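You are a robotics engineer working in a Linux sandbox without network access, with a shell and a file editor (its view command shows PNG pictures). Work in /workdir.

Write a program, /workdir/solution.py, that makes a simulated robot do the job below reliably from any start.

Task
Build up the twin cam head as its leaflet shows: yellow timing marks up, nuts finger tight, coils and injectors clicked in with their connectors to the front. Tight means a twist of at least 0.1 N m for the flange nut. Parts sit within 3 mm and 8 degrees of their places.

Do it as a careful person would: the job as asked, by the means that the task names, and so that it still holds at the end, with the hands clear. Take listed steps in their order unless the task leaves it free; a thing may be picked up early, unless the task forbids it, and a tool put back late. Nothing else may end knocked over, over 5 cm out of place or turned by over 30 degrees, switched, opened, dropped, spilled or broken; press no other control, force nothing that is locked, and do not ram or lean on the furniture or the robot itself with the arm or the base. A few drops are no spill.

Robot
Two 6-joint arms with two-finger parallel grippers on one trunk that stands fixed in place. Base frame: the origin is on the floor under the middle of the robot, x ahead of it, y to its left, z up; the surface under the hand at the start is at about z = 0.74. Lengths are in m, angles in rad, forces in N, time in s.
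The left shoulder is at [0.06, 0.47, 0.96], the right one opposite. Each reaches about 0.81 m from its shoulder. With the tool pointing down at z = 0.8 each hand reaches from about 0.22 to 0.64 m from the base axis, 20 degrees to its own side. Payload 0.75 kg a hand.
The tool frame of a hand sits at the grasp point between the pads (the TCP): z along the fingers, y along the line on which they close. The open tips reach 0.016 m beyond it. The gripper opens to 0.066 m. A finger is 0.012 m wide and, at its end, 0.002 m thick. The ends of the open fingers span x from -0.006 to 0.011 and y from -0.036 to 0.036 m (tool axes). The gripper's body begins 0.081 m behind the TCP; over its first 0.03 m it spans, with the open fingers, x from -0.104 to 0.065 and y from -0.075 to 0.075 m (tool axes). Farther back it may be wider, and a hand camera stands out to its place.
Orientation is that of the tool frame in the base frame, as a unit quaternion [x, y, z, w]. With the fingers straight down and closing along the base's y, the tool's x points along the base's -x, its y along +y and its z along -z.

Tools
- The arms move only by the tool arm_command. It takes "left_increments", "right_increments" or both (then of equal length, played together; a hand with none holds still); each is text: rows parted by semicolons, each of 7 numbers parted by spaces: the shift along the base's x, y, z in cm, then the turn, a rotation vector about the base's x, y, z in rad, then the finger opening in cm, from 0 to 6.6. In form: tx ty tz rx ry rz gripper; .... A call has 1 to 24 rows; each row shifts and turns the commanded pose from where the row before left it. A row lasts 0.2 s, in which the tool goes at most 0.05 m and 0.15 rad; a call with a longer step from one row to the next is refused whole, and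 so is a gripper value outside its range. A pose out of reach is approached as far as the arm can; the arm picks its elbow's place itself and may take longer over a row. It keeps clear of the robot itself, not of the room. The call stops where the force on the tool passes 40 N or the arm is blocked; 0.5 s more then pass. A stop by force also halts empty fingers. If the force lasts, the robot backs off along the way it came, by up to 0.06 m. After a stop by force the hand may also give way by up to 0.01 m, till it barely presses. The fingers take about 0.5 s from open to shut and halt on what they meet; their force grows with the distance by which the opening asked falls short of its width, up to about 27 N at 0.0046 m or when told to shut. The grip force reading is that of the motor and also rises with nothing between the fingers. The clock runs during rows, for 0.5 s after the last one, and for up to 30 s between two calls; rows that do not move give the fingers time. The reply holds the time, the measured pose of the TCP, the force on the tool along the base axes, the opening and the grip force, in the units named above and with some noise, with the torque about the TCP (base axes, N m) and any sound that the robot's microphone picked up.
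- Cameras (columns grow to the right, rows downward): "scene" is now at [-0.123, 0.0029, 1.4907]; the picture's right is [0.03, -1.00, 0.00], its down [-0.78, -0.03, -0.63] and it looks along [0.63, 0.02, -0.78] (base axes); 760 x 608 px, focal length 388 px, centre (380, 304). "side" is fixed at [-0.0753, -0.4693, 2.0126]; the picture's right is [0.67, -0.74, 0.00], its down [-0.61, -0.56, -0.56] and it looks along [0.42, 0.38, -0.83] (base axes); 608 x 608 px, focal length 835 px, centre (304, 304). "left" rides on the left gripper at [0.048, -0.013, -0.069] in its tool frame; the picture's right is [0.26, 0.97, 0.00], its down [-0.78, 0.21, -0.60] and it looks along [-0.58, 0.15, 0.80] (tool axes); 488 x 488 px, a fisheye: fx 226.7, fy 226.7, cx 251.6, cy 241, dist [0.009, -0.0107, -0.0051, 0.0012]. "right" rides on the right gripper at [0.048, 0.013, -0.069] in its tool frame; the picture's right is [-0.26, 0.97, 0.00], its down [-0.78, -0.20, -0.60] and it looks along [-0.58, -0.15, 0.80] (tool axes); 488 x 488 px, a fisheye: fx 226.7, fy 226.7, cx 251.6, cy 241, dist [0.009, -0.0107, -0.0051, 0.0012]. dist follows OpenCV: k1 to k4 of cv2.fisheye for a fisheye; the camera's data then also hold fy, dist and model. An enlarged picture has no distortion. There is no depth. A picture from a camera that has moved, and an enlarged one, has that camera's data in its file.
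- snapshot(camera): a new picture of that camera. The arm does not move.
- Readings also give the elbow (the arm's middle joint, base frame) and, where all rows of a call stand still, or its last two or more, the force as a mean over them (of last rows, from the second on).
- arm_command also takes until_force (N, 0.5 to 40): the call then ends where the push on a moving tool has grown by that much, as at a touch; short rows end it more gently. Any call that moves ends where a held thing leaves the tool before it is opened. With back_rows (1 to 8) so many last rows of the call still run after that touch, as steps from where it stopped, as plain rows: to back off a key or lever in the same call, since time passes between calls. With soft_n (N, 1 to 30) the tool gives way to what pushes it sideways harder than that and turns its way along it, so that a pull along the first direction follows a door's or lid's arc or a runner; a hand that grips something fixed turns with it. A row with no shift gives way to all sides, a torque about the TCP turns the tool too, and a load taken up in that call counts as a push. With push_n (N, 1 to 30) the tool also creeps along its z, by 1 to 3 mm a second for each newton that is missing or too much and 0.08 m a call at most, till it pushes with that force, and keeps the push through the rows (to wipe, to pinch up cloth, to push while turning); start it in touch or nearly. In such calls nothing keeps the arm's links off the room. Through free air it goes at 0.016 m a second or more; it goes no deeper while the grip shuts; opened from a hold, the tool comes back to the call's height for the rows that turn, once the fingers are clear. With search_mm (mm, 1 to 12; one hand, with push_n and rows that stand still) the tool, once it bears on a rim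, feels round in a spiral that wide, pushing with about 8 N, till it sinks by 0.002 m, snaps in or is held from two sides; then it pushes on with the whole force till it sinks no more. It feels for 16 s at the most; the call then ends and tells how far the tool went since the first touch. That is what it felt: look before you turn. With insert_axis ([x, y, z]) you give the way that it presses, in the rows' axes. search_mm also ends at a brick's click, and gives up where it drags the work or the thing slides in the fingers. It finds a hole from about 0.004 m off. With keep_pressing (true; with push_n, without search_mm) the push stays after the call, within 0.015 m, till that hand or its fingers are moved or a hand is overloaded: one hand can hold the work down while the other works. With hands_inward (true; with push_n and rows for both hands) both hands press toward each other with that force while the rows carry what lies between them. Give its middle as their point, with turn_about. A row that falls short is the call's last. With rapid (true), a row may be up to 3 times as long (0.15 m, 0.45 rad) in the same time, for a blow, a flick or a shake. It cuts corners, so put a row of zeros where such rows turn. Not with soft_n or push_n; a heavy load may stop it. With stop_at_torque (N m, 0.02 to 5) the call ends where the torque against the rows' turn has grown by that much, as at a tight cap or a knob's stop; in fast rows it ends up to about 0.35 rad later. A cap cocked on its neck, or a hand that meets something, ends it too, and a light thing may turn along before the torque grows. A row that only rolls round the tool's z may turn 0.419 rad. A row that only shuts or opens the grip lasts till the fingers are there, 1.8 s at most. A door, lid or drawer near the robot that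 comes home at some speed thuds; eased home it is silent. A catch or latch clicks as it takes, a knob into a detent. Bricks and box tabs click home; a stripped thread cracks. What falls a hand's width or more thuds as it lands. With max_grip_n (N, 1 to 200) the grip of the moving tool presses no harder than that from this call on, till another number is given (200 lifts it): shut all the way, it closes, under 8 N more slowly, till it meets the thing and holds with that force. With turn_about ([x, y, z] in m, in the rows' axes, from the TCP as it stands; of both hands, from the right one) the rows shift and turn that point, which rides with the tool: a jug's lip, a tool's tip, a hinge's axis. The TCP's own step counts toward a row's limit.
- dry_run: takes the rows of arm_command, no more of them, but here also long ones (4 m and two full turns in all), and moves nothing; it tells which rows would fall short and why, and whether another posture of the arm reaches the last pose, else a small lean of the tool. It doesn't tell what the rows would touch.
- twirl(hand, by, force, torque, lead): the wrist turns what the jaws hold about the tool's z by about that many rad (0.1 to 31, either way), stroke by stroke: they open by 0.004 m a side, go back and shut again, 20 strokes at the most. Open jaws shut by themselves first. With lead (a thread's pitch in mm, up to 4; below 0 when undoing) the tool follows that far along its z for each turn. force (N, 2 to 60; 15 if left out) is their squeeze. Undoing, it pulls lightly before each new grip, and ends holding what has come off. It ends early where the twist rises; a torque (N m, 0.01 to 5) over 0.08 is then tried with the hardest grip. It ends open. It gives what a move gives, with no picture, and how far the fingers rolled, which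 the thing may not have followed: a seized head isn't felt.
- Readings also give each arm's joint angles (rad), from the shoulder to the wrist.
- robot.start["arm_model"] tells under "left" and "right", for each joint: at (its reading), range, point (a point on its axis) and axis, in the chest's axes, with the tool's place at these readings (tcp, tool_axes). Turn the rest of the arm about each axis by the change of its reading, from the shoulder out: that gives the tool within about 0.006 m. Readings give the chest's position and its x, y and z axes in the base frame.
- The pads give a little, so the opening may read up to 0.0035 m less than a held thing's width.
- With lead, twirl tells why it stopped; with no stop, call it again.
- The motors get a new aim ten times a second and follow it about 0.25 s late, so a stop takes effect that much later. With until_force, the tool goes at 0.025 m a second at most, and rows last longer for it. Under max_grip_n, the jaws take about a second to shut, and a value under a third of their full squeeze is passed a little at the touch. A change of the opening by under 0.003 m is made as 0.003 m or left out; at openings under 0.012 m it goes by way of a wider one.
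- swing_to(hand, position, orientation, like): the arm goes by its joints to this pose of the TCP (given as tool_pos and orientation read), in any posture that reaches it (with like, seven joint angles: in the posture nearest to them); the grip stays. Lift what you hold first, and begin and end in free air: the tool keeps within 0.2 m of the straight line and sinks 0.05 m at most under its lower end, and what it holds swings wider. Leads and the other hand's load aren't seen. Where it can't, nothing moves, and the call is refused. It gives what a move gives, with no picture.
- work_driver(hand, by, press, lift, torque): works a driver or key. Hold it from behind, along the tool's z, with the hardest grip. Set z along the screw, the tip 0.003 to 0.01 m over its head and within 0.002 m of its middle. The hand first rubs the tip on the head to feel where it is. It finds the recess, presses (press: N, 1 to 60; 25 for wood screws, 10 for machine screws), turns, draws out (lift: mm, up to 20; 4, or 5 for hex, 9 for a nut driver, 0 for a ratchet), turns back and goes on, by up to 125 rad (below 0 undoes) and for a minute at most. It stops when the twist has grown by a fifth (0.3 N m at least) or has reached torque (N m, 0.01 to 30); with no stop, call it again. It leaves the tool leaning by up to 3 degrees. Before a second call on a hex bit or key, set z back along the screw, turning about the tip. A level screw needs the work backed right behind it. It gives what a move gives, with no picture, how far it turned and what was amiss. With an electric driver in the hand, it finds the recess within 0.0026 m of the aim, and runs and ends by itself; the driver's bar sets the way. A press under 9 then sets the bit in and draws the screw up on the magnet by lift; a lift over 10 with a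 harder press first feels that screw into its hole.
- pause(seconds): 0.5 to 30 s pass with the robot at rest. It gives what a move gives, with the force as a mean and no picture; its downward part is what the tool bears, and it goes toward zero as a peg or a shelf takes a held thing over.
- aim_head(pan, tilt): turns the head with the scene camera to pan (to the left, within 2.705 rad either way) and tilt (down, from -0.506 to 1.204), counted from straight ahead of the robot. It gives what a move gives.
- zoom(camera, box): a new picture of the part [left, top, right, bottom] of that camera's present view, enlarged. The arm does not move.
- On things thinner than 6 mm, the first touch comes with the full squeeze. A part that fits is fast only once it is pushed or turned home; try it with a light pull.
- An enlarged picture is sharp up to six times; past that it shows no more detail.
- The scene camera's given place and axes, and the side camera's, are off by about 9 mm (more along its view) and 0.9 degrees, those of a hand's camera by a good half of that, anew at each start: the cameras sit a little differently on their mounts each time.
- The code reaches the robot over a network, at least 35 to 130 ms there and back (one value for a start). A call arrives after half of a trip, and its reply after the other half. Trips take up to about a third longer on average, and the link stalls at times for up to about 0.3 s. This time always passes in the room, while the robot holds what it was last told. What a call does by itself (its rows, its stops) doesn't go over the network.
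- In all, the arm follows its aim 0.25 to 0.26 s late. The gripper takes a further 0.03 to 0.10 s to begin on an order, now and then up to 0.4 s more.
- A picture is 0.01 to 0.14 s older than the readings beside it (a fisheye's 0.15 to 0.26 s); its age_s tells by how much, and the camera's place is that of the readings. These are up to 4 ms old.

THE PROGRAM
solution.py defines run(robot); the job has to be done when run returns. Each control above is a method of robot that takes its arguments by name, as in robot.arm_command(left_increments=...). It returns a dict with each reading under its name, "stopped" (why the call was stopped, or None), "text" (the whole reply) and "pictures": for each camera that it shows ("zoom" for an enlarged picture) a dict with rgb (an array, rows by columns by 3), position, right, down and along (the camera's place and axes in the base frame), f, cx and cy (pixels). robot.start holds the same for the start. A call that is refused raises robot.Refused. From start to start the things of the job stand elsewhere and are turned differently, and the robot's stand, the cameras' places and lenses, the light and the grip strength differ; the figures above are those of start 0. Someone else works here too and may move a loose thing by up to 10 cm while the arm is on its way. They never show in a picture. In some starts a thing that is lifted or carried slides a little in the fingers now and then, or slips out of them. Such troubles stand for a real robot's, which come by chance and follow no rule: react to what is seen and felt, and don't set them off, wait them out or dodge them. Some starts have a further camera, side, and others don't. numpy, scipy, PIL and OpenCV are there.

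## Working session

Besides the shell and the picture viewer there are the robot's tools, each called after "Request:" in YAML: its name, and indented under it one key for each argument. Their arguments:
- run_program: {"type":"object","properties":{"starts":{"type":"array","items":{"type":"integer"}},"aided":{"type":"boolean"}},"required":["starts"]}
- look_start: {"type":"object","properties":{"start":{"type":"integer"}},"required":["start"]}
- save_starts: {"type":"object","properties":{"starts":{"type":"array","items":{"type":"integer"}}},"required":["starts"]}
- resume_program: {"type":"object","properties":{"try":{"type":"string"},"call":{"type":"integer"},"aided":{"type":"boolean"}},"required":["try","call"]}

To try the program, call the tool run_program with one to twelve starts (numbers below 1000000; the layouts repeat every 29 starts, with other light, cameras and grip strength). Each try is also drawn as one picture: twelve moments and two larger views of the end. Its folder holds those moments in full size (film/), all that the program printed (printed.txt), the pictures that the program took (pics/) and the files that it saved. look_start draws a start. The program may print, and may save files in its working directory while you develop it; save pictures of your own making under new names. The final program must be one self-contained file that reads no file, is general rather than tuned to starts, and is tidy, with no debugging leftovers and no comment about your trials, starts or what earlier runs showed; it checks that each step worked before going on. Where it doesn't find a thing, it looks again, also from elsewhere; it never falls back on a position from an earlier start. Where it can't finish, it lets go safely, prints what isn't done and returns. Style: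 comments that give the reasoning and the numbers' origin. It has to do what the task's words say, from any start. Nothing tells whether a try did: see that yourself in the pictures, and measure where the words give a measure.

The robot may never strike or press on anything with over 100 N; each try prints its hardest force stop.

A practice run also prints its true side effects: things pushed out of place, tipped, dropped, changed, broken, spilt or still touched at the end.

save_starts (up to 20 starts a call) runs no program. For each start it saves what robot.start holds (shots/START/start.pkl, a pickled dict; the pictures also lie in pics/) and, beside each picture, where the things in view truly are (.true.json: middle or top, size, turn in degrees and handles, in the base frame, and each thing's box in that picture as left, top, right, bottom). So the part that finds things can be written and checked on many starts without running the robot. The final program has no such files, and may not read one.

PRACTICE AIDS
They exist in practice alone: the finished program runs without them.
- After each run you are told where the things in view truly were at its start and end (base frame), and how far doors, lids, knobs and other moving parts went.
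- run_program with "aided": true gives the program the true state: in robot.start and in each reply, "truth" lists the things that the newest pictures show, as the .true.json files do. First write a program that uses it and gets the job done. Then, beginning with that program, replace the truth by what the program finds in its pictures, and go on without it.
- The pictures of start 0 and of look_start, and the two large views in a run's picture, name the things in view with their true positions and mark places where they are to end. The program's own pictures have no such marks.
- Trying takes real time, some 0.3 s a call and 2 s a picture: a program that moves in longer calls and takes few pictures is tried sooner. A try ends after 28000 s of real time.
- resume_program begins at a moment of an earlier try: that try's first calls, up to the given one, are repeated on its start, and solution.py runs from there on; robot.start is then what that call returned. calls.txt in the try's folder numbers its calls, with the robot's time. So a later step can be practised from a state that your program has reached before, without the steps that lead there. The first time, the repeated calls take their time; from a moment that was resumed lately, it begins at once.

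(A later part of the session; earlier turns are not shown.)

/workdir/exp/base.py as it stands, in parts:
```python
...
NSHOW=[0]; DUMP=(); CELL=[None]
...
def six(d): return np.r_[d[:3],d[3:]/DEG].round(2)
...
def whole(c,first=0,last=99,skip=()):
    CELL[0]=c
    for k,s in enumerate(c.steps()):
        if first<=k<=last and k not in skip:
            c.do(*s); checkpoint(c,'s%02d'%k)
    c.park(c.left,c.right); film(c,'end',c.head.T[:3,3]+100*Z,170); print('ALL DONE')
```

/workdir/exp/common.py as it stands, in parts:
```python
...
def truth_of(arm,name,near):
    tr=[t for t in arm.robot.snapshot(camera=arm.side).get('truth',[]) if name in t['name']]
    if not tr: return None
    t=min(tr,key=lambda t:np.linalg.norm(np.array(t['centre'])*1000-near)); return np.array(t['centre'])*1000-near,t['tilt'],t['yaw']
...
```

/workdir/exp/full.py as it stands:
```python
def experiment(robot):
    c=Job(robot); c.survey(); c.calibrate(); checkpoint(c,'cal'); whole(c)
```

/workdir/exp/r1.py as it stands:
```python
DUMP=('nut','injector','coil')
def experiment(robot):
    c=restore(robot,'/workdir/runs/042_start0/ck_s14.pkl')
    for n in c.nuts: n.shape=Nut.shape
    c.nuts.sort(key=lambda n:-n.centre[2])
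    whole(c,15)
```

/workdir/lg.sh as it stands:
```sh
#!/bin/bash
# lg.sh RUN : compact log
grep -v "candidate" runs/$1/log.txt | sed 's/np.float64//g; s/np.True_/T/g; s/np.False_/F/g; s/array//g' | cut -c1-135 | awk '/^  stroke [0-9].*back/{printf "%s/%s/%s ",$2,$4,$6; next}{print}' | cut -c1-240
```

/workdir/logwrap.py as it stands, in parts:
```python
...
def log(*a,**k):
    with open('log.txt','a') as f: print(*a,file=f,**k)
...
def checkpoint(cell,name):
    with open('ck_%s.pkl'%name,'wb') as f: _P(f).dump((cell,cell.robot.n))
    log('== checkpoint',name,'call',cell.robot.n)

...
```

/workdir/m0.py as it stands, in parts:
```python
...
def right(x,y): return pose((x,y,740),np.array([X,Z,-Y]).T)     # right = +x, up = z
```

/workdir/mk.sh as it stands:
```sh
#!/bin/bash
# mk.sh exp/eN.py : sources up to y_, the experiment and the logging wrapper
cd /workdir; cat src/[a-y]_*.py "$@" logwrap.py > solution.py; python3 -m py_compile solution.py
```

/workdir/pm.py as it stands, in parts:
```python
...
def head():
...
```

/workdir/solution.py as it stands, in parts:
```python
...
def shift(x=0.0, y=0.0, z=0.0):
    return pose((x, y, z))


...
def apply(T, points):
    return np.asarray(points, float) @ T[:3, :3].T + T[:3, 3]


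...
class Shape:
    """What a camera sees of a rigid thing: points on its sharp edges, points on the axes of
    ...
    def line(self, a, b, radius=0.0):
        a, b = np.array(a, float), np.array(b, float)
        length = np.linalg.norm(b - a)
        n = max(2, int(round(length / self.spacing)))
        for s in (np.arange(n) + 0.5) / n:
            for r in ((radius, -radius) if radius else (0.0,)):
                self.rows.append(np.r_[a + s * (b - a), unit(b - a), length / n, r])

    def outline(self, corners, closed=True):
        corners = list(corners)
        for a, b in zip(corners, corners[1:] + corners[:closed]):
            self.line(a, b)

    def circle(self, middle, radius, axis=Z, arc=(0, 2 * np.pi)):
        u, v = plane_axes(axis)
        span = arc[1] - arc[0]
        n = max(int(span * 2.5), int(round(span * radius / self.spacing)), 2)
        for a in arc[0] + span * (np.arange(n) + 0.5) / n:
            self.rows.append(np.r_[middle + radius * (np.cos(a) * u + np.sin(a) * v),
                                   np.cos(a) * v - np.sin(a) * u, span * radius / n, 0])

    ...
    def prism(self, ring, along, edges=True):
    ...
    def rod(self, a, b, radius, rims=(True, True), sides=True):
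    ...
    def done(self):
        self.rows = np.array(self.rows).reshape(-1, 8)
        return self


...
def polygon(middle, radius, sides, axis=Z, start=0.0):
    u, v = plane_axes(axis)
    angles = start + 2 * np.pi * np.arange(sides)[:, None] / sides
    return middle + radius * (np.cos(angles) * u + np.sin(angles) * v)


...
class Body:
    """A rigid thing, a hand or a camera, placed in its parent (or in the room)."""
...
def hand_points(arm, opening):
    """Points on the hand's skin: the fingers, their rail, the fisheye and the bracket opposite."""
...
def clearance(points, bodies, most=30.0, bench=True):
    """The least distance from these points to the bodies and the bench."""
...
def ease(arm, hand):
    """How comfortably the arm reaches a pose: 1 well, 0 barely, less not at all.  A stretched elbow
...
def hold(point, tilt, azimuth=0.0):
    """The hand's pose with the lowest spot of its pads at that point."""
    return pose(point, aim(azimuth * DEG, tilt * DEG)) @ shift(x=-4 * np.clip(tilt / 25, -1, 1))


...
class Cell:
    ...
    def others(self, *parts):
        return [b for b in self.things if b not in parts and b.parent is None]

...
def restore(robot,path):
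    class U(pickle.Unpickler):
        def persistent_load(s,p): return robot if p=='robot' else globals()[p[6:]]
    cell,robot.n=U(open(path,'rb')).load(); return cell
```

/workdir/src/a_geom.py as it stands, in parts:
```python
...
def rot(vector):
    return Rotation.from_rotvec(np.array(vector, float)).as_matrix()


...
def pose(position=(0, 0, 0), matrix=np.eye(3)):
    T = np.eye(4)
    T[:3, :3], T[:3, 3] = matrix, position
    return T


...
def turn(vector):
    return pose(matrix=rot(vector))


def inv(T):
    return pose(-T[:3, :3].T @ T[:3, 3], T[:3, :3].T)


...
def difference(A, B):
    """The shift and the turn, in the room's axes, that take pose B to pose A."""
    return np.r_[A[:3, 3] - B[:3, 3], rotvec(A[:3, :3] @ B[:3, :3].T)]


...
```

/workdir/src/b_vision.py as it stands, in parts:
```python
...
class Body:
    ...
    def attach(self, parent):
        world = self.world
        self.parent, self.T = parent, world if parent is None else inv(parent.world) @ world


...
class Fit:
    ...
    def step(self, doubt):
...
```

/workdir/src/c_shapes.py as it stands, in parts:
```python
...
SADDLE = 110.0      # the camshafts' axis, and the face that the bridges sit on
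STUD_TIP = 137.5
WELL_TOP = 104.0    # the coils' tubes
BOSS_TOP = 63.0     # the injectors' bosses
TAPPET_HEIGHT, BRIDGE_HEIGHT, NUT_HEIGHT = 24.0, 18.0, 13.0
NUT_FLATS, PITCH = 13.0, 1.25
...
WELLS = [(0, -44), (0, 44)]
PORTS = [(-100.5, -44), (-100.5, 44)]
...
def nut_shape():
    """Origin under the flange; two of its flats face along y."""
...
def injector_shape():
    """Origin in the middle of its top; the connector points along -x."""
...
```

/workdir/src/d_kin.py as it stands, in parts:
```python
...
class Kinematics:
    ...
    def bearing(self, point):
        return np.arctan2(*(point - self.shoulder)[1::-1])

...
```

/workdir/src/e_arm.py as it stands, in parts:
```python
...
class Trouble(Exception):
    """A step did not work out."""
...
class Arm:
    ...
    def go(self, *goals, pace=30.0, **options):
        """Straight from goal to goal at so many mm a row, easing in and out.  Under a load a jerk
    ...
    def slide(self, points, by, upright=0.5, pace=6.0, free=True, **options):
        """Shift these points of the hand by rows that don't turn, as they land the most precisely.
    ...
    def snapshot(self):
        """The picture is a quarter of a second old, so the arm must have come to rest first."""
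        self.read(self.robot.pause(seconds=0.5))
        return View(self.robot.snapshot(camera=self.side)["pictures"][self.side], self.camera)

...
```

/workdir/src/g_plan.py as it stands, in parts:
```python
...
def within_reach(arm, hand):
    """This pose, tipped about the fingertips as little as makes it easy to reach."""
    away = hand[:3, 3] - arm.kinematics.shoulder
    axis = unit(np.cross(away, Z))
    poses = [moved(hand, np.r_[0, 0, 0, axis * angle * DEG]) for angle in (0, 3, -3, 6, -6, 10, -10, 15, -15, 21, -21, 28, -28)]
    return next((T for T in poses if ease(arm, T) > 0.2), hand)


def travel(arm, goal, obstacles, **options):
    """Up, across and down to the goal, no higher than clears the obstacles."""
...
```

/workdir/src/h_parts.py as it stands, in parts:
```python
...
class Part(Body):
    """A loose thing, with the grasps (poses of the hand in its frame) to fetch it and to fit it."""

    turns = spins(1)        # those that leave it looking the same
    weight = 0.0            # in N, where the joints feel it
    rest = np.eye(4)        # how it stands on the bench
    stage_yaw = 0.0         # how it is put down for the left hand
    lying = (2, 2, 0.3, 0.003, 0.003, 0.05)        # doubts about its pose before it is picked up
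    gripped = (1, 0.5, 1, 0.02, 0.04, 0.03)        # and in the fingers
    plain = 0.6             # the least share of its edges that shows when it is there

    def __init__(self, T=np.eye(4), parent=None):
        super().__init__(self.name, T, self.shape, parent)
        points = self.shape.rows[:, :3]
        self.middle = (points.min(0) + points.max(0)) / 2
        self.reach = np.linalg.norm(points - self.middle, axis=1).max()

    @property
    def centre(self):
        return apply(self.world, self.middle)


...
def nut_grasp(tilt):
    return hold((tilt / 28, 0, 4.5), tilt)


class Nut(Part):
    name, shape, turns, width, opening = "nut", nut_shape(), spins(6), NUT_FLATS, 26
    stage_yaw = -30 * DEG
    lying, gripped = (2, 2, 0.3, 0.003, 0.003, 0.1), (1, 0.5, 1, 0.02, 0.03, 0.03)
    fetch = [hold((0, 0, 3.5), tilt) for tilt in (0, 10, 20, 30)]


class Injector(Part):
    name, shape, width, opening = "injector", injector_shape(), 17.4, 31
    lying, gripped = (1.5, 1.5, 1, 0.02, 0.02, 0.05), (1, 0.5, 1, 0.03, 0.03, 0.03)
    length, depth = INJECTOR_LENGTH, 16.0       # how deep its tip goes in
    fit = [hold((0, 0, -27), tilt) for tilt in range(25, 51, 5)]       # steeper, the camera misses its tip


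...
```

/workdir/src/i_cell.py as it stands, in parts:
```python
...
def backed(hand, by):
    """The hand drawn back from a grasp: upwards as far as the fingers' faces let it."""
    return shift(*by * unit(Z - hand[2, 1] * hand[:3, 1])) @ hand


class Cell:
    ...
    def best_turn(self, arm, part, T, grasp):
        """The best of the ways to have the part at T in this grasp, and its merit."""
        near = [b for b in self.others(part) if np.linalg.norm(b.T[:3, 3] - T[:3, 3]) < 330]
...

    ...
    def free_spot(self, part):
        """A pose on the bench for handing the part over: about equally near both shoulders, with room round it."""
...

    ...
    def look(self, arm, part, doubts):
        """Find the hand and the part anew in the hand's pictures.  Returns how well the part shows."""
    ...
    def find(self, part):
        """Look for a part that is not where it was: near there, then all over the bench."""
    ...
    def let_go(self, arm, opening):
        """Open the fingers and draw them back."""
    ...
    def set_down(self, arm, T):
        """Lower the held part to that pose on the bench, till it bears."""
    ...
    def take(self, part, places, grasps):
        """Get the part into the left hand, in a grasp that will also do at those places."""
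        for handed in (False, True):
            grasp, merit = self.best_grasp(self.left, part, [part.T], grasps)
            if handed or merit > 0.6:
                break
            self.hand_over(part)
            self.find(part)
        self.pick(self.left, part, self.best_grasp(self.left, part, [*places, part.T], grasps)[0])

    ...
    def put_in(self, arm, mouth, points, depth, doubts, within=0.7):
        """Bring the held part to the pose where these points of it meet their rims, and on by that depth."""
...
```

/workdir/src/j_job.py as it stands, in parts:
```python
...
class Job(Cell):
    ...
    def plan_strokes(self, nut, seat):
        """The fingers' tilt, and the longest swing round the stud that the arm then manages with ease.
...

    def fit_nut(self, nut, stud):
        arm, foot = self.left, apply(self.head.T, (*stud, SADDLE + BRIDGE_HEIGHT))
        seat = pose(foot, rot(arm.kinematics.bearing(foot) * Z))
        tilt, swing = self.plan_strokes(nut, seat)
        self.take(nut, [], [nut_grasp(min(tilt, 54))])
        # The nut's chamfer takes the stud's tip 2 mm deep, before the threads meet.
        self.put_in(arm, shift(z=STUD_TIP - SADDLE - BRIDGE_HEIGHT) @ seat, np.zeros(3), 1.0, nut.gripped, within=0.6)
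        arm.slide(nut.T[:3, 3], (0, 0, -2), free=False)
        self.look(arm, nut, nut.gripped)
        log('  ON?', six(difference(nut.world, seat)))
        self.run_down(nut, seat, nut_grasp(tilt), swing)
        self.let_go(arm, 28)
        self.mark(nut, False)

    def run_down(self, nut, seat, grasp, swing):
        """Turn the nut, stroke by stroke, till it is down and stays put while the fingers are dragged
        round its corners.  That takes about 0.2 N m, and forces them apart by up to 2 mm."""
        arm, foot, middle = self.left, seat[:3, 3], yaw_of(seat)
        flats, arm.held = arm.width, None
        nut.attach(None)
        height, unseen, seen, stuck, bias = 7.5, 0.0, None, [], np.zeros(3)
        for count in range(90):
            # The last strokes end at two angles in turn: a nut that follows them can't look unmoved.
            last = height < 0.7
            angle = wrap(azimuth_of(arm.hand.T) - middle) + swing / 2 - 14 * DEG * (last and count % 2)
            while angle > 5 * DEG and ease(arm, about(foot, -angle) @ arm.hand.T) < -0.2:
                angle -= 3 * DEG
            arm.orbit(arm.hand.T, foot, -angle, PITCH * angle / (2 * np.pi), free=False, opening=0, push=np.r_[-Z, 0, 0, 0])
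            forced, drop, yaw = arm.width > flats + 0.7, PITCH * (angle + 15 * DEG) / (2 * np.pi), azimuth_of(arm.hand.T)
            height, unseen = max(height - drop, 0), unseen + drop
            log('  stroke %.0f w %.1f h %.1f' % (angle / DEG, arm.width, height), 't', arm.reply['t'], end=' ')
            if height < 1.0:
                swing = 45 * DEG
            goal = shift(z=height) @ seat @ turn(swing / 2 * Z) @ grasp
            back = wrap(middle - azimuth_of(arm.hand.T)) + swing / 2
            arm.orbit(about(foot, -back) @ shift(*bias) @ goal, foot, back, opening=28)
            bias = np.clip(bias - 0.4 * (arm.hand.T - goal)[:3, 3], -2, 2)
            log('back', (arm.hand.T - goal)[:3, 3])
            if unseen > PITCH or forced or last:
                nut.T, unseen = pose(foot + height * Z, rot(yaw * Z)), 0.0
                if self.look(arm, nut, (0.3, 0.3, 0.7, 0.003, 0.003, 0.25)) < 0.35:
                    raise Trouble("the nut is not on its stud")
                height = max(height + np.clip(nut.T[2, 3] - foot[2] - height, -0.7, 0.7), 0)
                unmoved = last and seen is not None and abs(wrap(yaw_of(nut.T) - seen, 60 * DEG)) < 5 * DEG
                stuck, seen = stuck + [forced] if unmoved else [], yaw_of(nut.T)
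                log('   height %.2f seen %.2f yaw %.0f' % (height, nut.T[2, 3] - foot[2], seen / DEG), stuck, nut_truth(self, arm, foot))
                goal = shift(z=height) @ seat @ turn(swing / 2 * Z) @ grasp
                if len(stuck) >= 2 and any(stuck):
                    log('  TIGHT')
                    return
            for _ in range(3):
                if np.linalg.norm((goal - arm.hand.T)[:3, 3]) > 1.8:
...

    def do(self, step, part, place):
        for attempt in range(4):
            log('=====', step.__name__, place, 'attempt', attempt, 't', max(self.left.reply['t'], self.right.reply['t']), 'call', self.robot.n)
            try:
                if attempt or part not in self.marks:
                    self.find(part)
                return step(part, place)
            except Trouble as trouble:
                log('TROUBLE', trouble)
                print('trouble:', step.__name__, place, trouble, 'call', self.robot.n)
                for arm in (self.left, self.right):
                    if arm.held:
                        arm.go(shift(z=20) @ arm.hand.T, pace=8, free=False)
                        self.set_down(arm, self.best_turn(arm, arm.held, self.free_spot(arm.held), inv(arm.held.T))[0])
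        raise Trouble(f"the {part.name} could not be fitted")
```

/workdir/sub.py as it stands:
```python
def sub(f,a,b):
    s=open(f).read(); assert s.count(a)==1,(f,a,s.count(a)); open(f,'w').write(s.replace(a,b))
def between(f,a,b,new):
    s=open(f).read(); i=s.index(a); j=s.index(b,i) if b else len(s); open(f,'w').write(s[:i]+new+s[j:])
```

```bash
cd /workdir && python3 - <<'E'
from sub import *
between('src/c_shapes.py','def nut_shape','def injector_shape','''def nut_shape():
    """Origin under the flange; two of its flats face along y."""
    s = Shape(1.8)
    ring, rise = polygon(1.7 * Z, NUT_FLATS / np.sqrt(3), 6), 11 * Z
    s.prism(ring, rise, edges=False)
    for corner in ring:
        s.line(corner, corner + rise)
    s.outline(polygon(12.9 * Z, 12 / np.sqrt(3), 6))       # the top, inside its chamfer
    s.circle(NUT_HEIGHT * Z, 4.75)
    s.rod(0.2 * Z, 1.35 * Z, 8.6, sides=False)
    return s.done()


''')
E
./mk.sh exp/base.py exp/r1.py; cat > t3.py <<'E'
from solution import *
class R: pass
c=restore(R(),f'runs/044_start0/ck_s16.pkl'); arm=c.left
for part,z,rim in ((c.injectors[1],-27,(*PORTS[1],BOSS_TOP)),(c.coils[0],-14,(*WELLS[0],WELL_TOP)),(c.coils[1],-14,(*WELLS[1],WELL_TOP))):
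  print(part.name,part.T[:3,3])
  mouth=c.head.T@shift(*rim)@shift(z=part.length); seat=shift(z=-part.depth)@mouth
  for az in (0,-15,-30,15):
    for tilt in (20,25,30,35,40,45):
        out=[]
        for T in (part.T,mouth,seat):
            h=T@hold((0,0,z),tilt,az); P=apply(h,hand_points(arm,part.opening-3))
            cl=[(clearance(P,[b],15),b.name) for b in c.others(part)+[Body('self',T,part.shape)]]
            out.append('%.2f %.1f %-8s'%(ease(arm,h),*min(cl)))
        if az==0 or part.name=='injector': print(az,tilt,*out)
  part.T=seat
E
python3 t3.py
```

```text
injector [649.5  441.31 806.32]
0 20 1.00 -2.6 coil     1.00 6.0 self     1.00 6.0 self    
0 25 1.00 -2.2 coil     1.00 6.0 self     1.00 6.0 self    
0 30 0.90 -0.9 coil     1.00 6.0 self     1.00 6.0 self    
0 35 0.47 -1.5 coil     1.00 6.0 self     1.00 6.0 self    
0 40 0.07 -0.9 coil     1.00 6.0 self     1.00 6.0 self    
0 45 -0.16 3.0 coil     1.00 6.0 self     1.00 6.0 self    
-15 20 1.00 -1.2 coil     1.00 5.6 self     1.00 4.5 head    
-15 25 1.00 -0.1 coil     1.00 5.5 self     1.00 4.1 head    
-15 30 0.96 1.1 coil     1.00 5.5 self     0.98 4.5 head    
-15 35 0.57 3.2 coil     0.81 5.2 self     0.72 5.1 head    
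-15 40 0.25 4.9 self     0.62 4.9 self     0.56 4.9 self    
-15 45 0.12 4.7 self     0.59 4.7 self     0.58 4.7 self    
-30 20 1.00 1.1 coil     1.00 2.6 self     1.00 2.6 self    
-30 25 1.00 2.6 self     1.00 2.6 self     1.00 2.6 self    
-30 30 1.00 2.1 self     0.81 2.1 self     0.70 2.1 self    
-30 35 1.00 1.7 self     0.41 1.7 self     0.29 1.7 self    
-30 40 0.88 1.0 self     0.03 1.0 self     -0.07 1.0 self    
-30 45 0.83 1.1 self     -0.12 1.1 self     -0.06 1.1 self    
15 20 1.00 -6.0 coil     1.00 5.6 self     1.00 4.5 head    
15 25 1.00 -3.2 coil     1.00 5.5 self     1.00 4.1 head    
15 30 1.00 -4.6 coil     1.00 5.5 self     1.00 4.5 head    
15 35 0.84 -3.9 coil     1.00 5.2 self     1.00 5.1 head    
15 40 0.62 -2.7 coil     1.00 4.9 self     1.00 4.9 self    
15 45 0.54 -4.1 coil     1.00 4.7 self     1.00 4.7 self    
coil [650.25 387.55 849.07]
0 20 1.00 5.8 self     -1.00 5.8 self     -1.00 5.8 self    
0 25 1.00 5.8 self     -1.00 5.8 self     -1.00 5.8 self    
0 30 1.00 5.8 self     -1.00 5.8 self     0.57 5.8 self    
0 35 0.89 5.8 self     0.59 5.8 self     0.96 5.8 self    
0 40 0.50 5.8 self     0.98 5.8 self     1.00 5.8 self    
0 45 0.17 5.8 self     1.00 5.8 self     1.00 5.8 self    
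coil [651.03 327.54 849.05]
0 20 1.00 5.8 self     0.82 5.8 self     1.00 5.8 self    
0 25 1.00 5.8 self     1.00 5.8 self     1.00 5.8 self    
0 30 1.00 5.8 self     1.00 5.8 self     1.00 5.8 self    
0 35 1.00 5.8 self     1.00 5.8 self     1.00 5.8 self    
0 40 0.72 5.8 self     1.00 5.8 self     1.00 5.8 self    
0 45 0.45 5.8 self     1.00 5.8 self     1.00 5.8 self    
```

```bash
cd /workdir && grep -ln "njector" exp/*.py | tr '\n' ' '; grep -n "tilt\|opening\|hold(" $(grep -ln "njector" exp/e*.py | tail -2) | cut -c1-200 | head -12
```

```text
exp/common.py exp/e18.py exp/r1.py 5:        gl,m=c.best_grasp(L,s,[s.T,mouth,shift(z=-18)@mouth],[hold((0,0,gz),t*DEG) for t in (25,30,35,40,45,50)],wd+12)
```

```bash
cd /workdir && python3 - <<'E'
from sub import *
sub('src/h_parts.py','"injector", injector_shape(), 17.4, 31','"injector", injector_shape(), 17.4, 28')
sub('src/h_parts.py','''    fit = [hold((0, 0, -27), tilt) for tilt in range(25, 51, 5)]       # steeper, the camera misses its tip''','''    # With steeper fingers the camera would miss its tip.
    fit = [hold((0, 0, -25), tilt, azimuth) for azimuth in (0, -12, 12) for tilt in range(25, 46, 5)]''')
sub('src/h_parts.py','''    plain = 0.6             # the least share of its edges that shows when it is there
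''','''    plain = 0.6             # the least share of its edges that shows when it is there
    fetch = []
''')
sub('src/h_parts.py','hold((0, 0, 3.5), tilt) for','hold((0, 0, 5.5), tilt) for')
sub('src/i_cell.py','if handed or merit > 0.6:','if handed or merit > 0.6 or not part.fetch:')
sub('src/j_job.py','''        height, unseen, seen, stuck, bias = 7.5, 0.0, None, [], np.zeros(3)''','''        height, unseen, seen, stuck, last, bias = 7.5, 0.0, None, [], False, np.zeros(3)''')
sub('src/j_job.py','''            last = height < 0.7
''','''            last = last or height < 0.5
''')
sub('src/j_job.py','''                height = max(height + np.clip(nut.T[2, 3] - foot[2] - height, -0.7, 0.7), 0)
''','''                height = max(height + np.clip(nut.T[2, 3] - foot[2] - 0.3 - height, -0.7, 0.7), 0)     # it looks 0.3 mm too high
                last = (last or forced) and height < 1.2
''')
E
cat > exp/r1.py <<'E'
DUMP=('injector','coil')
def experiment(robot):
    c=restore(robot,'/workdir/runs/044_start0/ck_s16.pkl')
    for n in c.nuts: n.shape=Nut.shape
    whole(c,17)
E
./mk.sh exp/base.py exp/r1.py
```

```text
(no output)
```

Request:
resume_program:
  try: "044_start0"
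  call: 1188
  aided: true

```text
start 0: the program ran to its end; ended at 2577 s after 156 calls; force stops 0; side effects: none; picture: runs/045_start0/film.png
truly, at the start (base frame, m): bucket tappet middle [0.525, 0.325, 0.755], turned -90.0 degrees; bucket tappet middle [0.525, 0.377, 0.755], turned -90.0 degrees; bucket tappet middle [0.525, 0.429, 0.755], turned -90.0 degrees; bucket tappet middle [0.525, 0.481, 0.755], turned -90.0 degrees; bucket tappet middle [0.581, 0.325, 0.755], turned -90.0 degrees; bucket tappet middle [0.581, 0.377, 0.755], turned -90.0 degrees; bucket tappet middle [0.581, 0.429, 0.755], turned -90.0 degrees; bucket tappet middle [0.581, 0.481, 0.755], turned -90.0 degrees; blue banded camshaft middle [0.619, -0.18, 0.773], turned -90.0 degrees; red banded camshaft middle [0.683, -0.18, 0.773], turned -90.0 degrees; bearing bridge middle [0.46, -0.064, 0.749], turned -8.0 degrees; bearing bridge middle [0.545, -0.1, 0.749], turned 2.0 degrees; flange nut middle [0.435, -0.249, 0.746], turned -79.0 degrees; flange nut middle [0.452, -0.297, 0.746], turned -50.0 degrees; flange nut middle [0.5, -0.233, 0.746], turned -56.0 degrees; flange nut middle [0.385, -0.308, 0.746], turned -127.0 degrees
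truly, at the end (base frame, m): bucket tappet middle [0.55, 0.063, 0.823], turned -90.0 degrees; bucket tappet middle [0.55, 0.099, 0.823], turned -165.0 degrees; bucket tappet middle [0.55, 0.151, 0.823], turned -119.0 degrees; bucket tappet middle [0.55, 0.187, 0.823], turned -179.0 degrees; bucket tappet middle [0.64, 0.063, 0.823], turned -75.0 degrees; bucket tappet middle [0.64, 0.099, 0.823], turned -104.0 degrees; bucket tappet middle [0.64, 0.151, 0.823], turned -149.0 degrees; bucket tappet middle [0.64, 0.187, 0.823], turned -105.0 degrees; blue banded camshaft middle [0.55, 0.13, 0.85], turned -90.0 degrees; red banded camshaft middle [0.64, 0.13, 0.85], turned -90.0 degrees; bearing bridge middle [0.596, 0.03, 0.859], turned 90.0 degrees; bearing bridge middle [0.594, 0.22, 0.859], turned 90.0 degrees; flange nut middle [0.525, 0.03, 0.875], turned 32.0 degrees; flange nut middle [0.665, 0.22, 0.875], turned 76.0 degrees; flange nut middle [0.525, 0.22, 0.875], turned -63.0 degrees; flange nut middle [0.665, 0.03, 0.875], turned -73.0 degrees
ALL DONE
```

```bash
cd /workdir && ./lg.sh 045_start0 | grep -v "down \[" | cut -c1-125; ls runs/045_start0/v*end*
```

```text
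===== click_in (-100.5, 44, 63.0) attempt 0 t 2348.6 call 1188
 grasp injector left merit 0.39 tool [ 0.49 -0.1  -0.87] [  3.39  -0.72 -23.  ]
 grasp injector left merit 0.39 tool [ 0.49 -0.1  -0.87] [  3.39  -0.72 -23.  ]
  [v001]  look injector marks 0.77 part 0.80 0.78 [-0.2   0.63  0.3  -0.89  1.6  -1.53] hand [ 0.05 -0.06 -0.05  0.   -0.05 -
  at [-0.33  0.19  0.1   0.    0.05  0.17]
  grip 16.7 [ 0.32  0.09 -0.05  0.    0.19  0.06] 27.2
  lifted [ 0.25  0.77 22.87  0.14  0.63  0.17] [-0.6  0.9 -4.9] t 2367.4 call 1199
  [v002]  look injector marks 0.78 part 0.68 0.64 [-0.08 -0.37 -0.11  0.91  1.11  0.49] hand [-0.06 -0.17 -0.14 -0.02 -0.07  
  [v003]  look injector marks 0.81 part 0.60 0.57 [-0.03 -0.03  0.08 -0.06  0.   -0.09] hand [-0.04 -0.19 -0.07  0.03 -0.02  
  go miss [-0.48  0.01 -0.39 -0.22  0.31  0.38]
   poised [0.14 0.22 2.42]
  ENTER False [ 3.21 -1.19  1.62 -0.38 -0.35  0.51] call 1217
  [v004]  look injector marks 0.78 part 0.59 0.54 [ 0.11 -0.06  0.06 -0.05  0.01 -0.11] hand [-0.   -0.17 -0.08  0.01 -0.03  
  go miss [ 1.37 -0.67  0.33 -0.24 -0.1   0.14]
   poised [ 0.3  -0.31  2.4 ]
  ENTER False [ 2.21 -0.72  1.62  0.02  0.1   0.39] call 1233
  [v005]  look injector marks 0.8 part 0.65 0.61 [ 0.23  0.01  0.12 -0.02 -0.05 -0.24] hand [-0.01 -0.17 -0.07  0.01 -0.04  0
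  go miss [-0.69  1.02 -1.13  0.46  0.3   0.1 ]
   poised [-0.17  0.1   2.6 ]
  ENTER True [  0.83  -0.51 -14.33   0.36   0.38   0.37] call 1247
   deeper [ 1.03 -0.7   1.3   0.17  0.03  0.03] [ 1.9 -2.9  6.6]
   press 10 [-0.44  0.18  1.11  0.21  0.27  0.44] [ 0.2  1.2 12.9] None
   press 16 [-0.81  0.68  0.88  0.11  0.41  0.9 ] [ 3.  -2.4 16.8] None
   press 22 [-1.96  0.81 -0.46 -0.08  0.94  1.33] [ 9.5 -6.  14.7] snap
  [v006]  look injector marks 0.77 part 0.58 0.62 [-0.58  0.24  0.82 -0.34  0.61 -1.12] hand [-0.02 -0.19 -0.2  -0.01 -0.13  
  SEATED? injector 0.58 [-0.58  0.24  0.82 -0.35  0.61 -1.12]
== checkpoint s17 call 1257
===== click_in (0, -44, 104.0) attempt 0 t 2442.4 call 1257
 grasp coil left merit 0.98 tool [ 0.42  0.   -0.91] [  3.63   0.   -12.31]
 grasp coil left merit 0.41 tool [ 0.64  0.   -0.77] [  3.06   0.   -11.43]
  [v007]  look coil marks 0.92 part 0.84 0.77 [-0.6   0.4   0.32 -0.38  0.59  1.46] hand [ 0.18 -0.1  -0.2  -0.01 -0.01  0.  
  at [-0.07 -0.84  0.79 -0.4  -0.43 -0.09]
  grip 29.7 [-0.2  -0.04  0.39 -0.15 -0.29 -0.19] 27.2
  lifted [-2.48  1.06 20.53 -0.1   0.35 -0.1 ] [ 0.4  0.4 -6.4] t 2459.5 call 1267
  [v008]  look coil marks 0.79 part 0.77 0.77 [ 0.73 -0.17 -0.29  0.66 -1.42 -0.76] hand [ 0.   -0.05  0.04  0.01  0.01  0.01
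  [v009]  look coil marks 0.78 part 0.72 0.72 [-0.09  0.   -0.    0.    0.04  0.06] hand [-0.07 -0.01  0.02  0.   -0.04  0.  
  go miss [-0.29 -0.24 -2.    0.03  0.25  0.27]
   poised [-0.51 -0.17  2.47]
  ENTER True [ -0.89   0.72 -22.22  -0.34  -0.12   0.51] call 1289
   deeper [-1.01 -0.2  15.62 -0.07  0.09  0.08] [ 3.1 -1.9  1.8]
   deeper [-0.44  0.54  4.55 -0.2   0.08  0.25] [-0.3 -3.   1.2]
   deeper [-0.59  0.4   1.56 -0.03 -0.01  0.43] [ 0.6 -1.3  3. ]
   press 10 [-0.91  0.58  1.23 -0.15  0.16  0.53] [ 2.5 -1.9 11.5] None
   press 16 [-1.08  0.6   1.1  -0.4   0.55  0.68] [ 12.2 -10.3  14.8] None
   press 22 [-1.2   0.97  1.15 -0.63  0.86  0.69] [ 17.2 -14.4  19.7] None
   press 26 [-1.4   0.99  1.16 -0.74  1.    0.68] [ 16.9 -10.6  20. ] None
   press 30 [-1.33  1.05  1.05 -0.94  1.37  0.6 ] [ 6.2 -0.3 23.3] None
   press 33 [-2.87  0.36 -1.64 -1.33  2.16  0.63] [12.9 -7.  24. ] snap
  [v010]  look coil marks 0.76 part 0.92 0.85 [-0.53  0.38  0.66  0.12  0.39  2.45] hand [ 0.19 -0.02 -0.11 -0.04  0.06 -0.02
  SEATED? coil 0.92 [-0.53  0.37  0.66  0.12  0.39  2.45]
== checkpoint s18 call 1304
===== click_in (0, 44, 104.0) attempt 0 t 2512.7 call 1304
 grasp coil left merit 0.98 tool [ 0.42  0.   -0.91] [  3.63   0.   -12.31]
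 grasp coil left merit 0.92 tool [ 0.5   0.   -0.87] [  3.46   0.   -12.  ]
  [v011]  look coil marks 0.95 part 0.86 0.81 [-0.44 -0.31  0.61  0.09  0.98  1.06] hand [ 0.11 -0.06 -0.09 -0.01 -0.    0.02
  at [-0.14  0.86 -0.09  0.17  0.05 -0.21]
  grip 29.7 [ 0.2   0.91 -0.11  0.06  0.15 -0.3 ] 27.3
  lifted [-0.05  0.88 21.41  0.1   0.53 -0.23] [ 1.7 -0.5 -6.2] t 2530.5 call 1315
  [v012]  look coil marks 0.78 part 0.76 0.76 [ 0.69 -0.01 -0.48 -0.37 -1.23 -0.6 ] hand [ 0.04  0.02  0.09  0.    0.03 -0.01
  [v013]  look coil marks 0.79 part 0.71 0.71 [-0.05 -0.02  0.03 -0.05  0.04 -0.06] hand [-0.03  0.    0.01  0.   -0.01  0.01
  go miss [ 1.23 -0.09  3.39  0.08 -0.3   0.22]
   poised [0.43 0.12 2.93]
  ENTER True [ -1.2    0.61 -20.08  -0.14  -0.51  -0.34] call 1328
   deeper [ 0.06  0.94 12.35 -0.14 -0.12  0.14] [ 1.7 -1.   1.6]
   deeper [-0.21  0.3   1.41 -0.18 -0.06  0.14] [ 3.8 -2.7  3. ]
   deeper [ 0.13 -0.27  1.69  0.19 -0.27 -0.06] [-10.5   7.1   2. ]
   press 10 [-0.68  0.2   1.32  0.14  0.1   0.14] [-3.7  2.4 11.3] None
   press 16 [-0.56  0.45  1.23  0.07  0.15  0.22] [ 6.9 -3.9 16.2] None
   press 22 [-1.25  0.77  1.05 -0.26  0.54  0.57] [ 3.3 -1.  20. ] None
   press 26 [-1.4   0.94  1.04 -0.43  0.84  0.92] [ 5.7 -1.3 20.6] None
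   press 30 [-1.11  0.71 -0.36 -0.66  1.11  0.95] [10.4 -3.1 23. ] snap
  [v014]  look coil marks 0.77 part 0.86 0.82 [-0.05  0.29  0.19  0.07  0.29  1.31] hand [ 0.15 -0.02 -0.11  0.02  0.04  0.06
  SEATED? coil 0.86 [-0.05  0.29  0.19  0.07  0.29  1.31]
== checkpoint s19 call 1342
runs/045_start0/v015_end.jpg
```

View /workdir/runs/045_start0/v015_end.jpg

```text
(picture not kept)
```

```bash
cd /workdir && python3 - <<'E'
from sub import *
sub('src/h_parts.py','''    fetch = []
''','''    fetch = []
    placed = False          # whether it has been let go at its seat
''')
between('src/j_job.py','    def fit_nut','    def run_down','''    def fit_nut(self, nut, stud):
        arm, foot = self.left, apply(self.head.T, (*stud, SADDLE + BRIDGE_HEIGHT))
        seat = pose(foot, rot(arm.kinematics.bearing(foot) * Z))
        tilt, swing = self.plan_strokes(nut, seat)
        if nut.placed:
            start = shift(z=nut.T[2, 3] - foot[2]) @ seat @ turn(swing / 2 * Z) @ nut_grasp(tilt)
            arm.opening = 28
            travel(arm, within_reach(arm, backed(start, 20)), self.others())
            nut.placed = self.look(arm, nut, (0.3, 0.3, 2, 0.003, 0.003, 0.25)) > 0.45
            if not nut.placed:
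                raise Trouble("the nut is not on its stud")
            arm.go(shift(z=nut.T[2, 3] - foot[2]) @ seat @ turn(swing / 2 * Z) @ nut_grasp(tilt), pace=6)
        else:
            self.take(nut, [], [nut_grasp(min(tilt, 54))])
            # The nut's chamfer takes the stud's tip 2 mm deep, before the threads meet.
            self.put_in(arm, shift(z=STUD_TIP - SADDLE - BRIDGE_HEIGHT) @ seat, np.zeros(3), 1.0, nut.gripped, within=0.6)
            arm.slide(nut.T[:3, 3], (0, 0, -2), free=False)
            self.look(arm, nut, nut.gripped)
            log('  ON?', six(difference(nut.world, seat)))
            nut.attach(None)
            arm.held, nut.placed, nut.T = None, True, shift(z=7.5) @ seat
        try:
            self.run_down(nut, seat, nut_grasp(tilt), swing)
        finally:
            self.let_go(arm, 28)

''')
sub('src/j_job.py','''        flats, arm.held = arm.width, None
        nut.attach(None)
        height, unseen, seen, stuck, last, bias = 7.5, 0.0, None, [], False, np.zeros(3)''','''        height, unseen, seen, stuck, last, bias = nut.T[2, 3] - foot[2], 0.0, None, [], False, np.zeros(3)''')
sub('src/j_job.py','arm.width > flats + 0.7, PITCH','arm.width > NUT_FLATS, PITCH')
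sub('src/j_job.py','''            height, unseen = max(height - drop, 0), unseen + drop
''','''            height, unseen = max(height - drop, 0), unseen + drop
            nut.T = pose(foot + height * Z, rot(yaw * Z))
''')
sub('src/j_job.py','''                nut.T, unseen = pose(foot + height * Z, rot(yaw * Z)), 0.0
''','''                unseen = 0.0
''')
between('src/j_job.py','    def do(self','','''    def do(self, step, part, place):
        for attempt in range(4):
            log('=====', step.__name__, place, 'attempt', attempt, 't', max(self.left.reply['t'], self.right.reply['t']), 'call', self.robot.n)
            try:
                self.free_hands(keep=None if part.fetch else part)
                if not part.placed and part is not self.left.held and (attempt or part not in self.marks):
                    self.find(part)
                return step(part, place)
            except Trouble as trouble:
                log('TROUBLE', trouble, truth_of(self, part))
                print('trouble:', step.__name__, place, trouble, 'call', self.robot.n)
        raise Trouble(f"the {part.name} could not be fitted")

    def free_hands(self, keep=None):
        for arm in (self.left, self.right):
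            if arm.held not in (None, keep):
                arm.go(within_reach(arm, shift(z=20) @ arm.hand.T), pace=6, free=False)
                self.set_down(arm, self.best_turn(arm, arm.held, self.free_spot(arm.held), inv(arm.held.T))[0])
''')
sub('src/i_cell.py','''        for handed in (False, True):
''','''        if part is self.left.held:
            return
        for handed in (False, True):
''')
sub('exp/base.py','''            c.do(*s); checkpoint(c,'s%02d'%k)
''','''            try: c.do(*s)
            except Trouble as t:
                print('FAILED',k,t); log('FAILED',k,t); bad.append(k)
                if len(bad)>2 or 8<=k<=11: break
            checkpoint(c,'s%02d'%k)
''')
sub('exp/base.py','CELL[0]=c','CELL[0]=c; bad=[]')
sub('exp/base.py',"print('ALL DONE')","print('ALL DONE' if not bad else 'NOT DONE',bad)")
open('exp/base.py','a').write('''def truth_of(c,part):
    if 'truth' not in c.robot.start: return ''
    at=apply(shift(595,125,740)@inv(c.head.T),part.centre); key={'camshaft':'camshaft','tappet':'tappet','bridge':'bridge','nut':'flange nut'}.get(part.name,part.name)
    r=c.robot.snapshot(camera='scene'); NSHOW[0]+=1; cv2.imwrite('v%03d_trouble.jpg'%NSHOW[0],np.asarray(r['pictures']['scene']['rgb'])[...,::-1])
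    tr=sorted([t for t in r.get('truth',[]) if key in t['name']],key=lambda t:np.linalg.norm(np.array(t['centre'])*1000-at))[:2]
    return 'v%03d'%NSHOW[0],at.round(),[(np.array(t['centre'])*1000,t['tilt'],t['yaw']) for t in tr]
''')
E
./mk.sh exp/base.py exp/full.py
```

```text
(no output)
```

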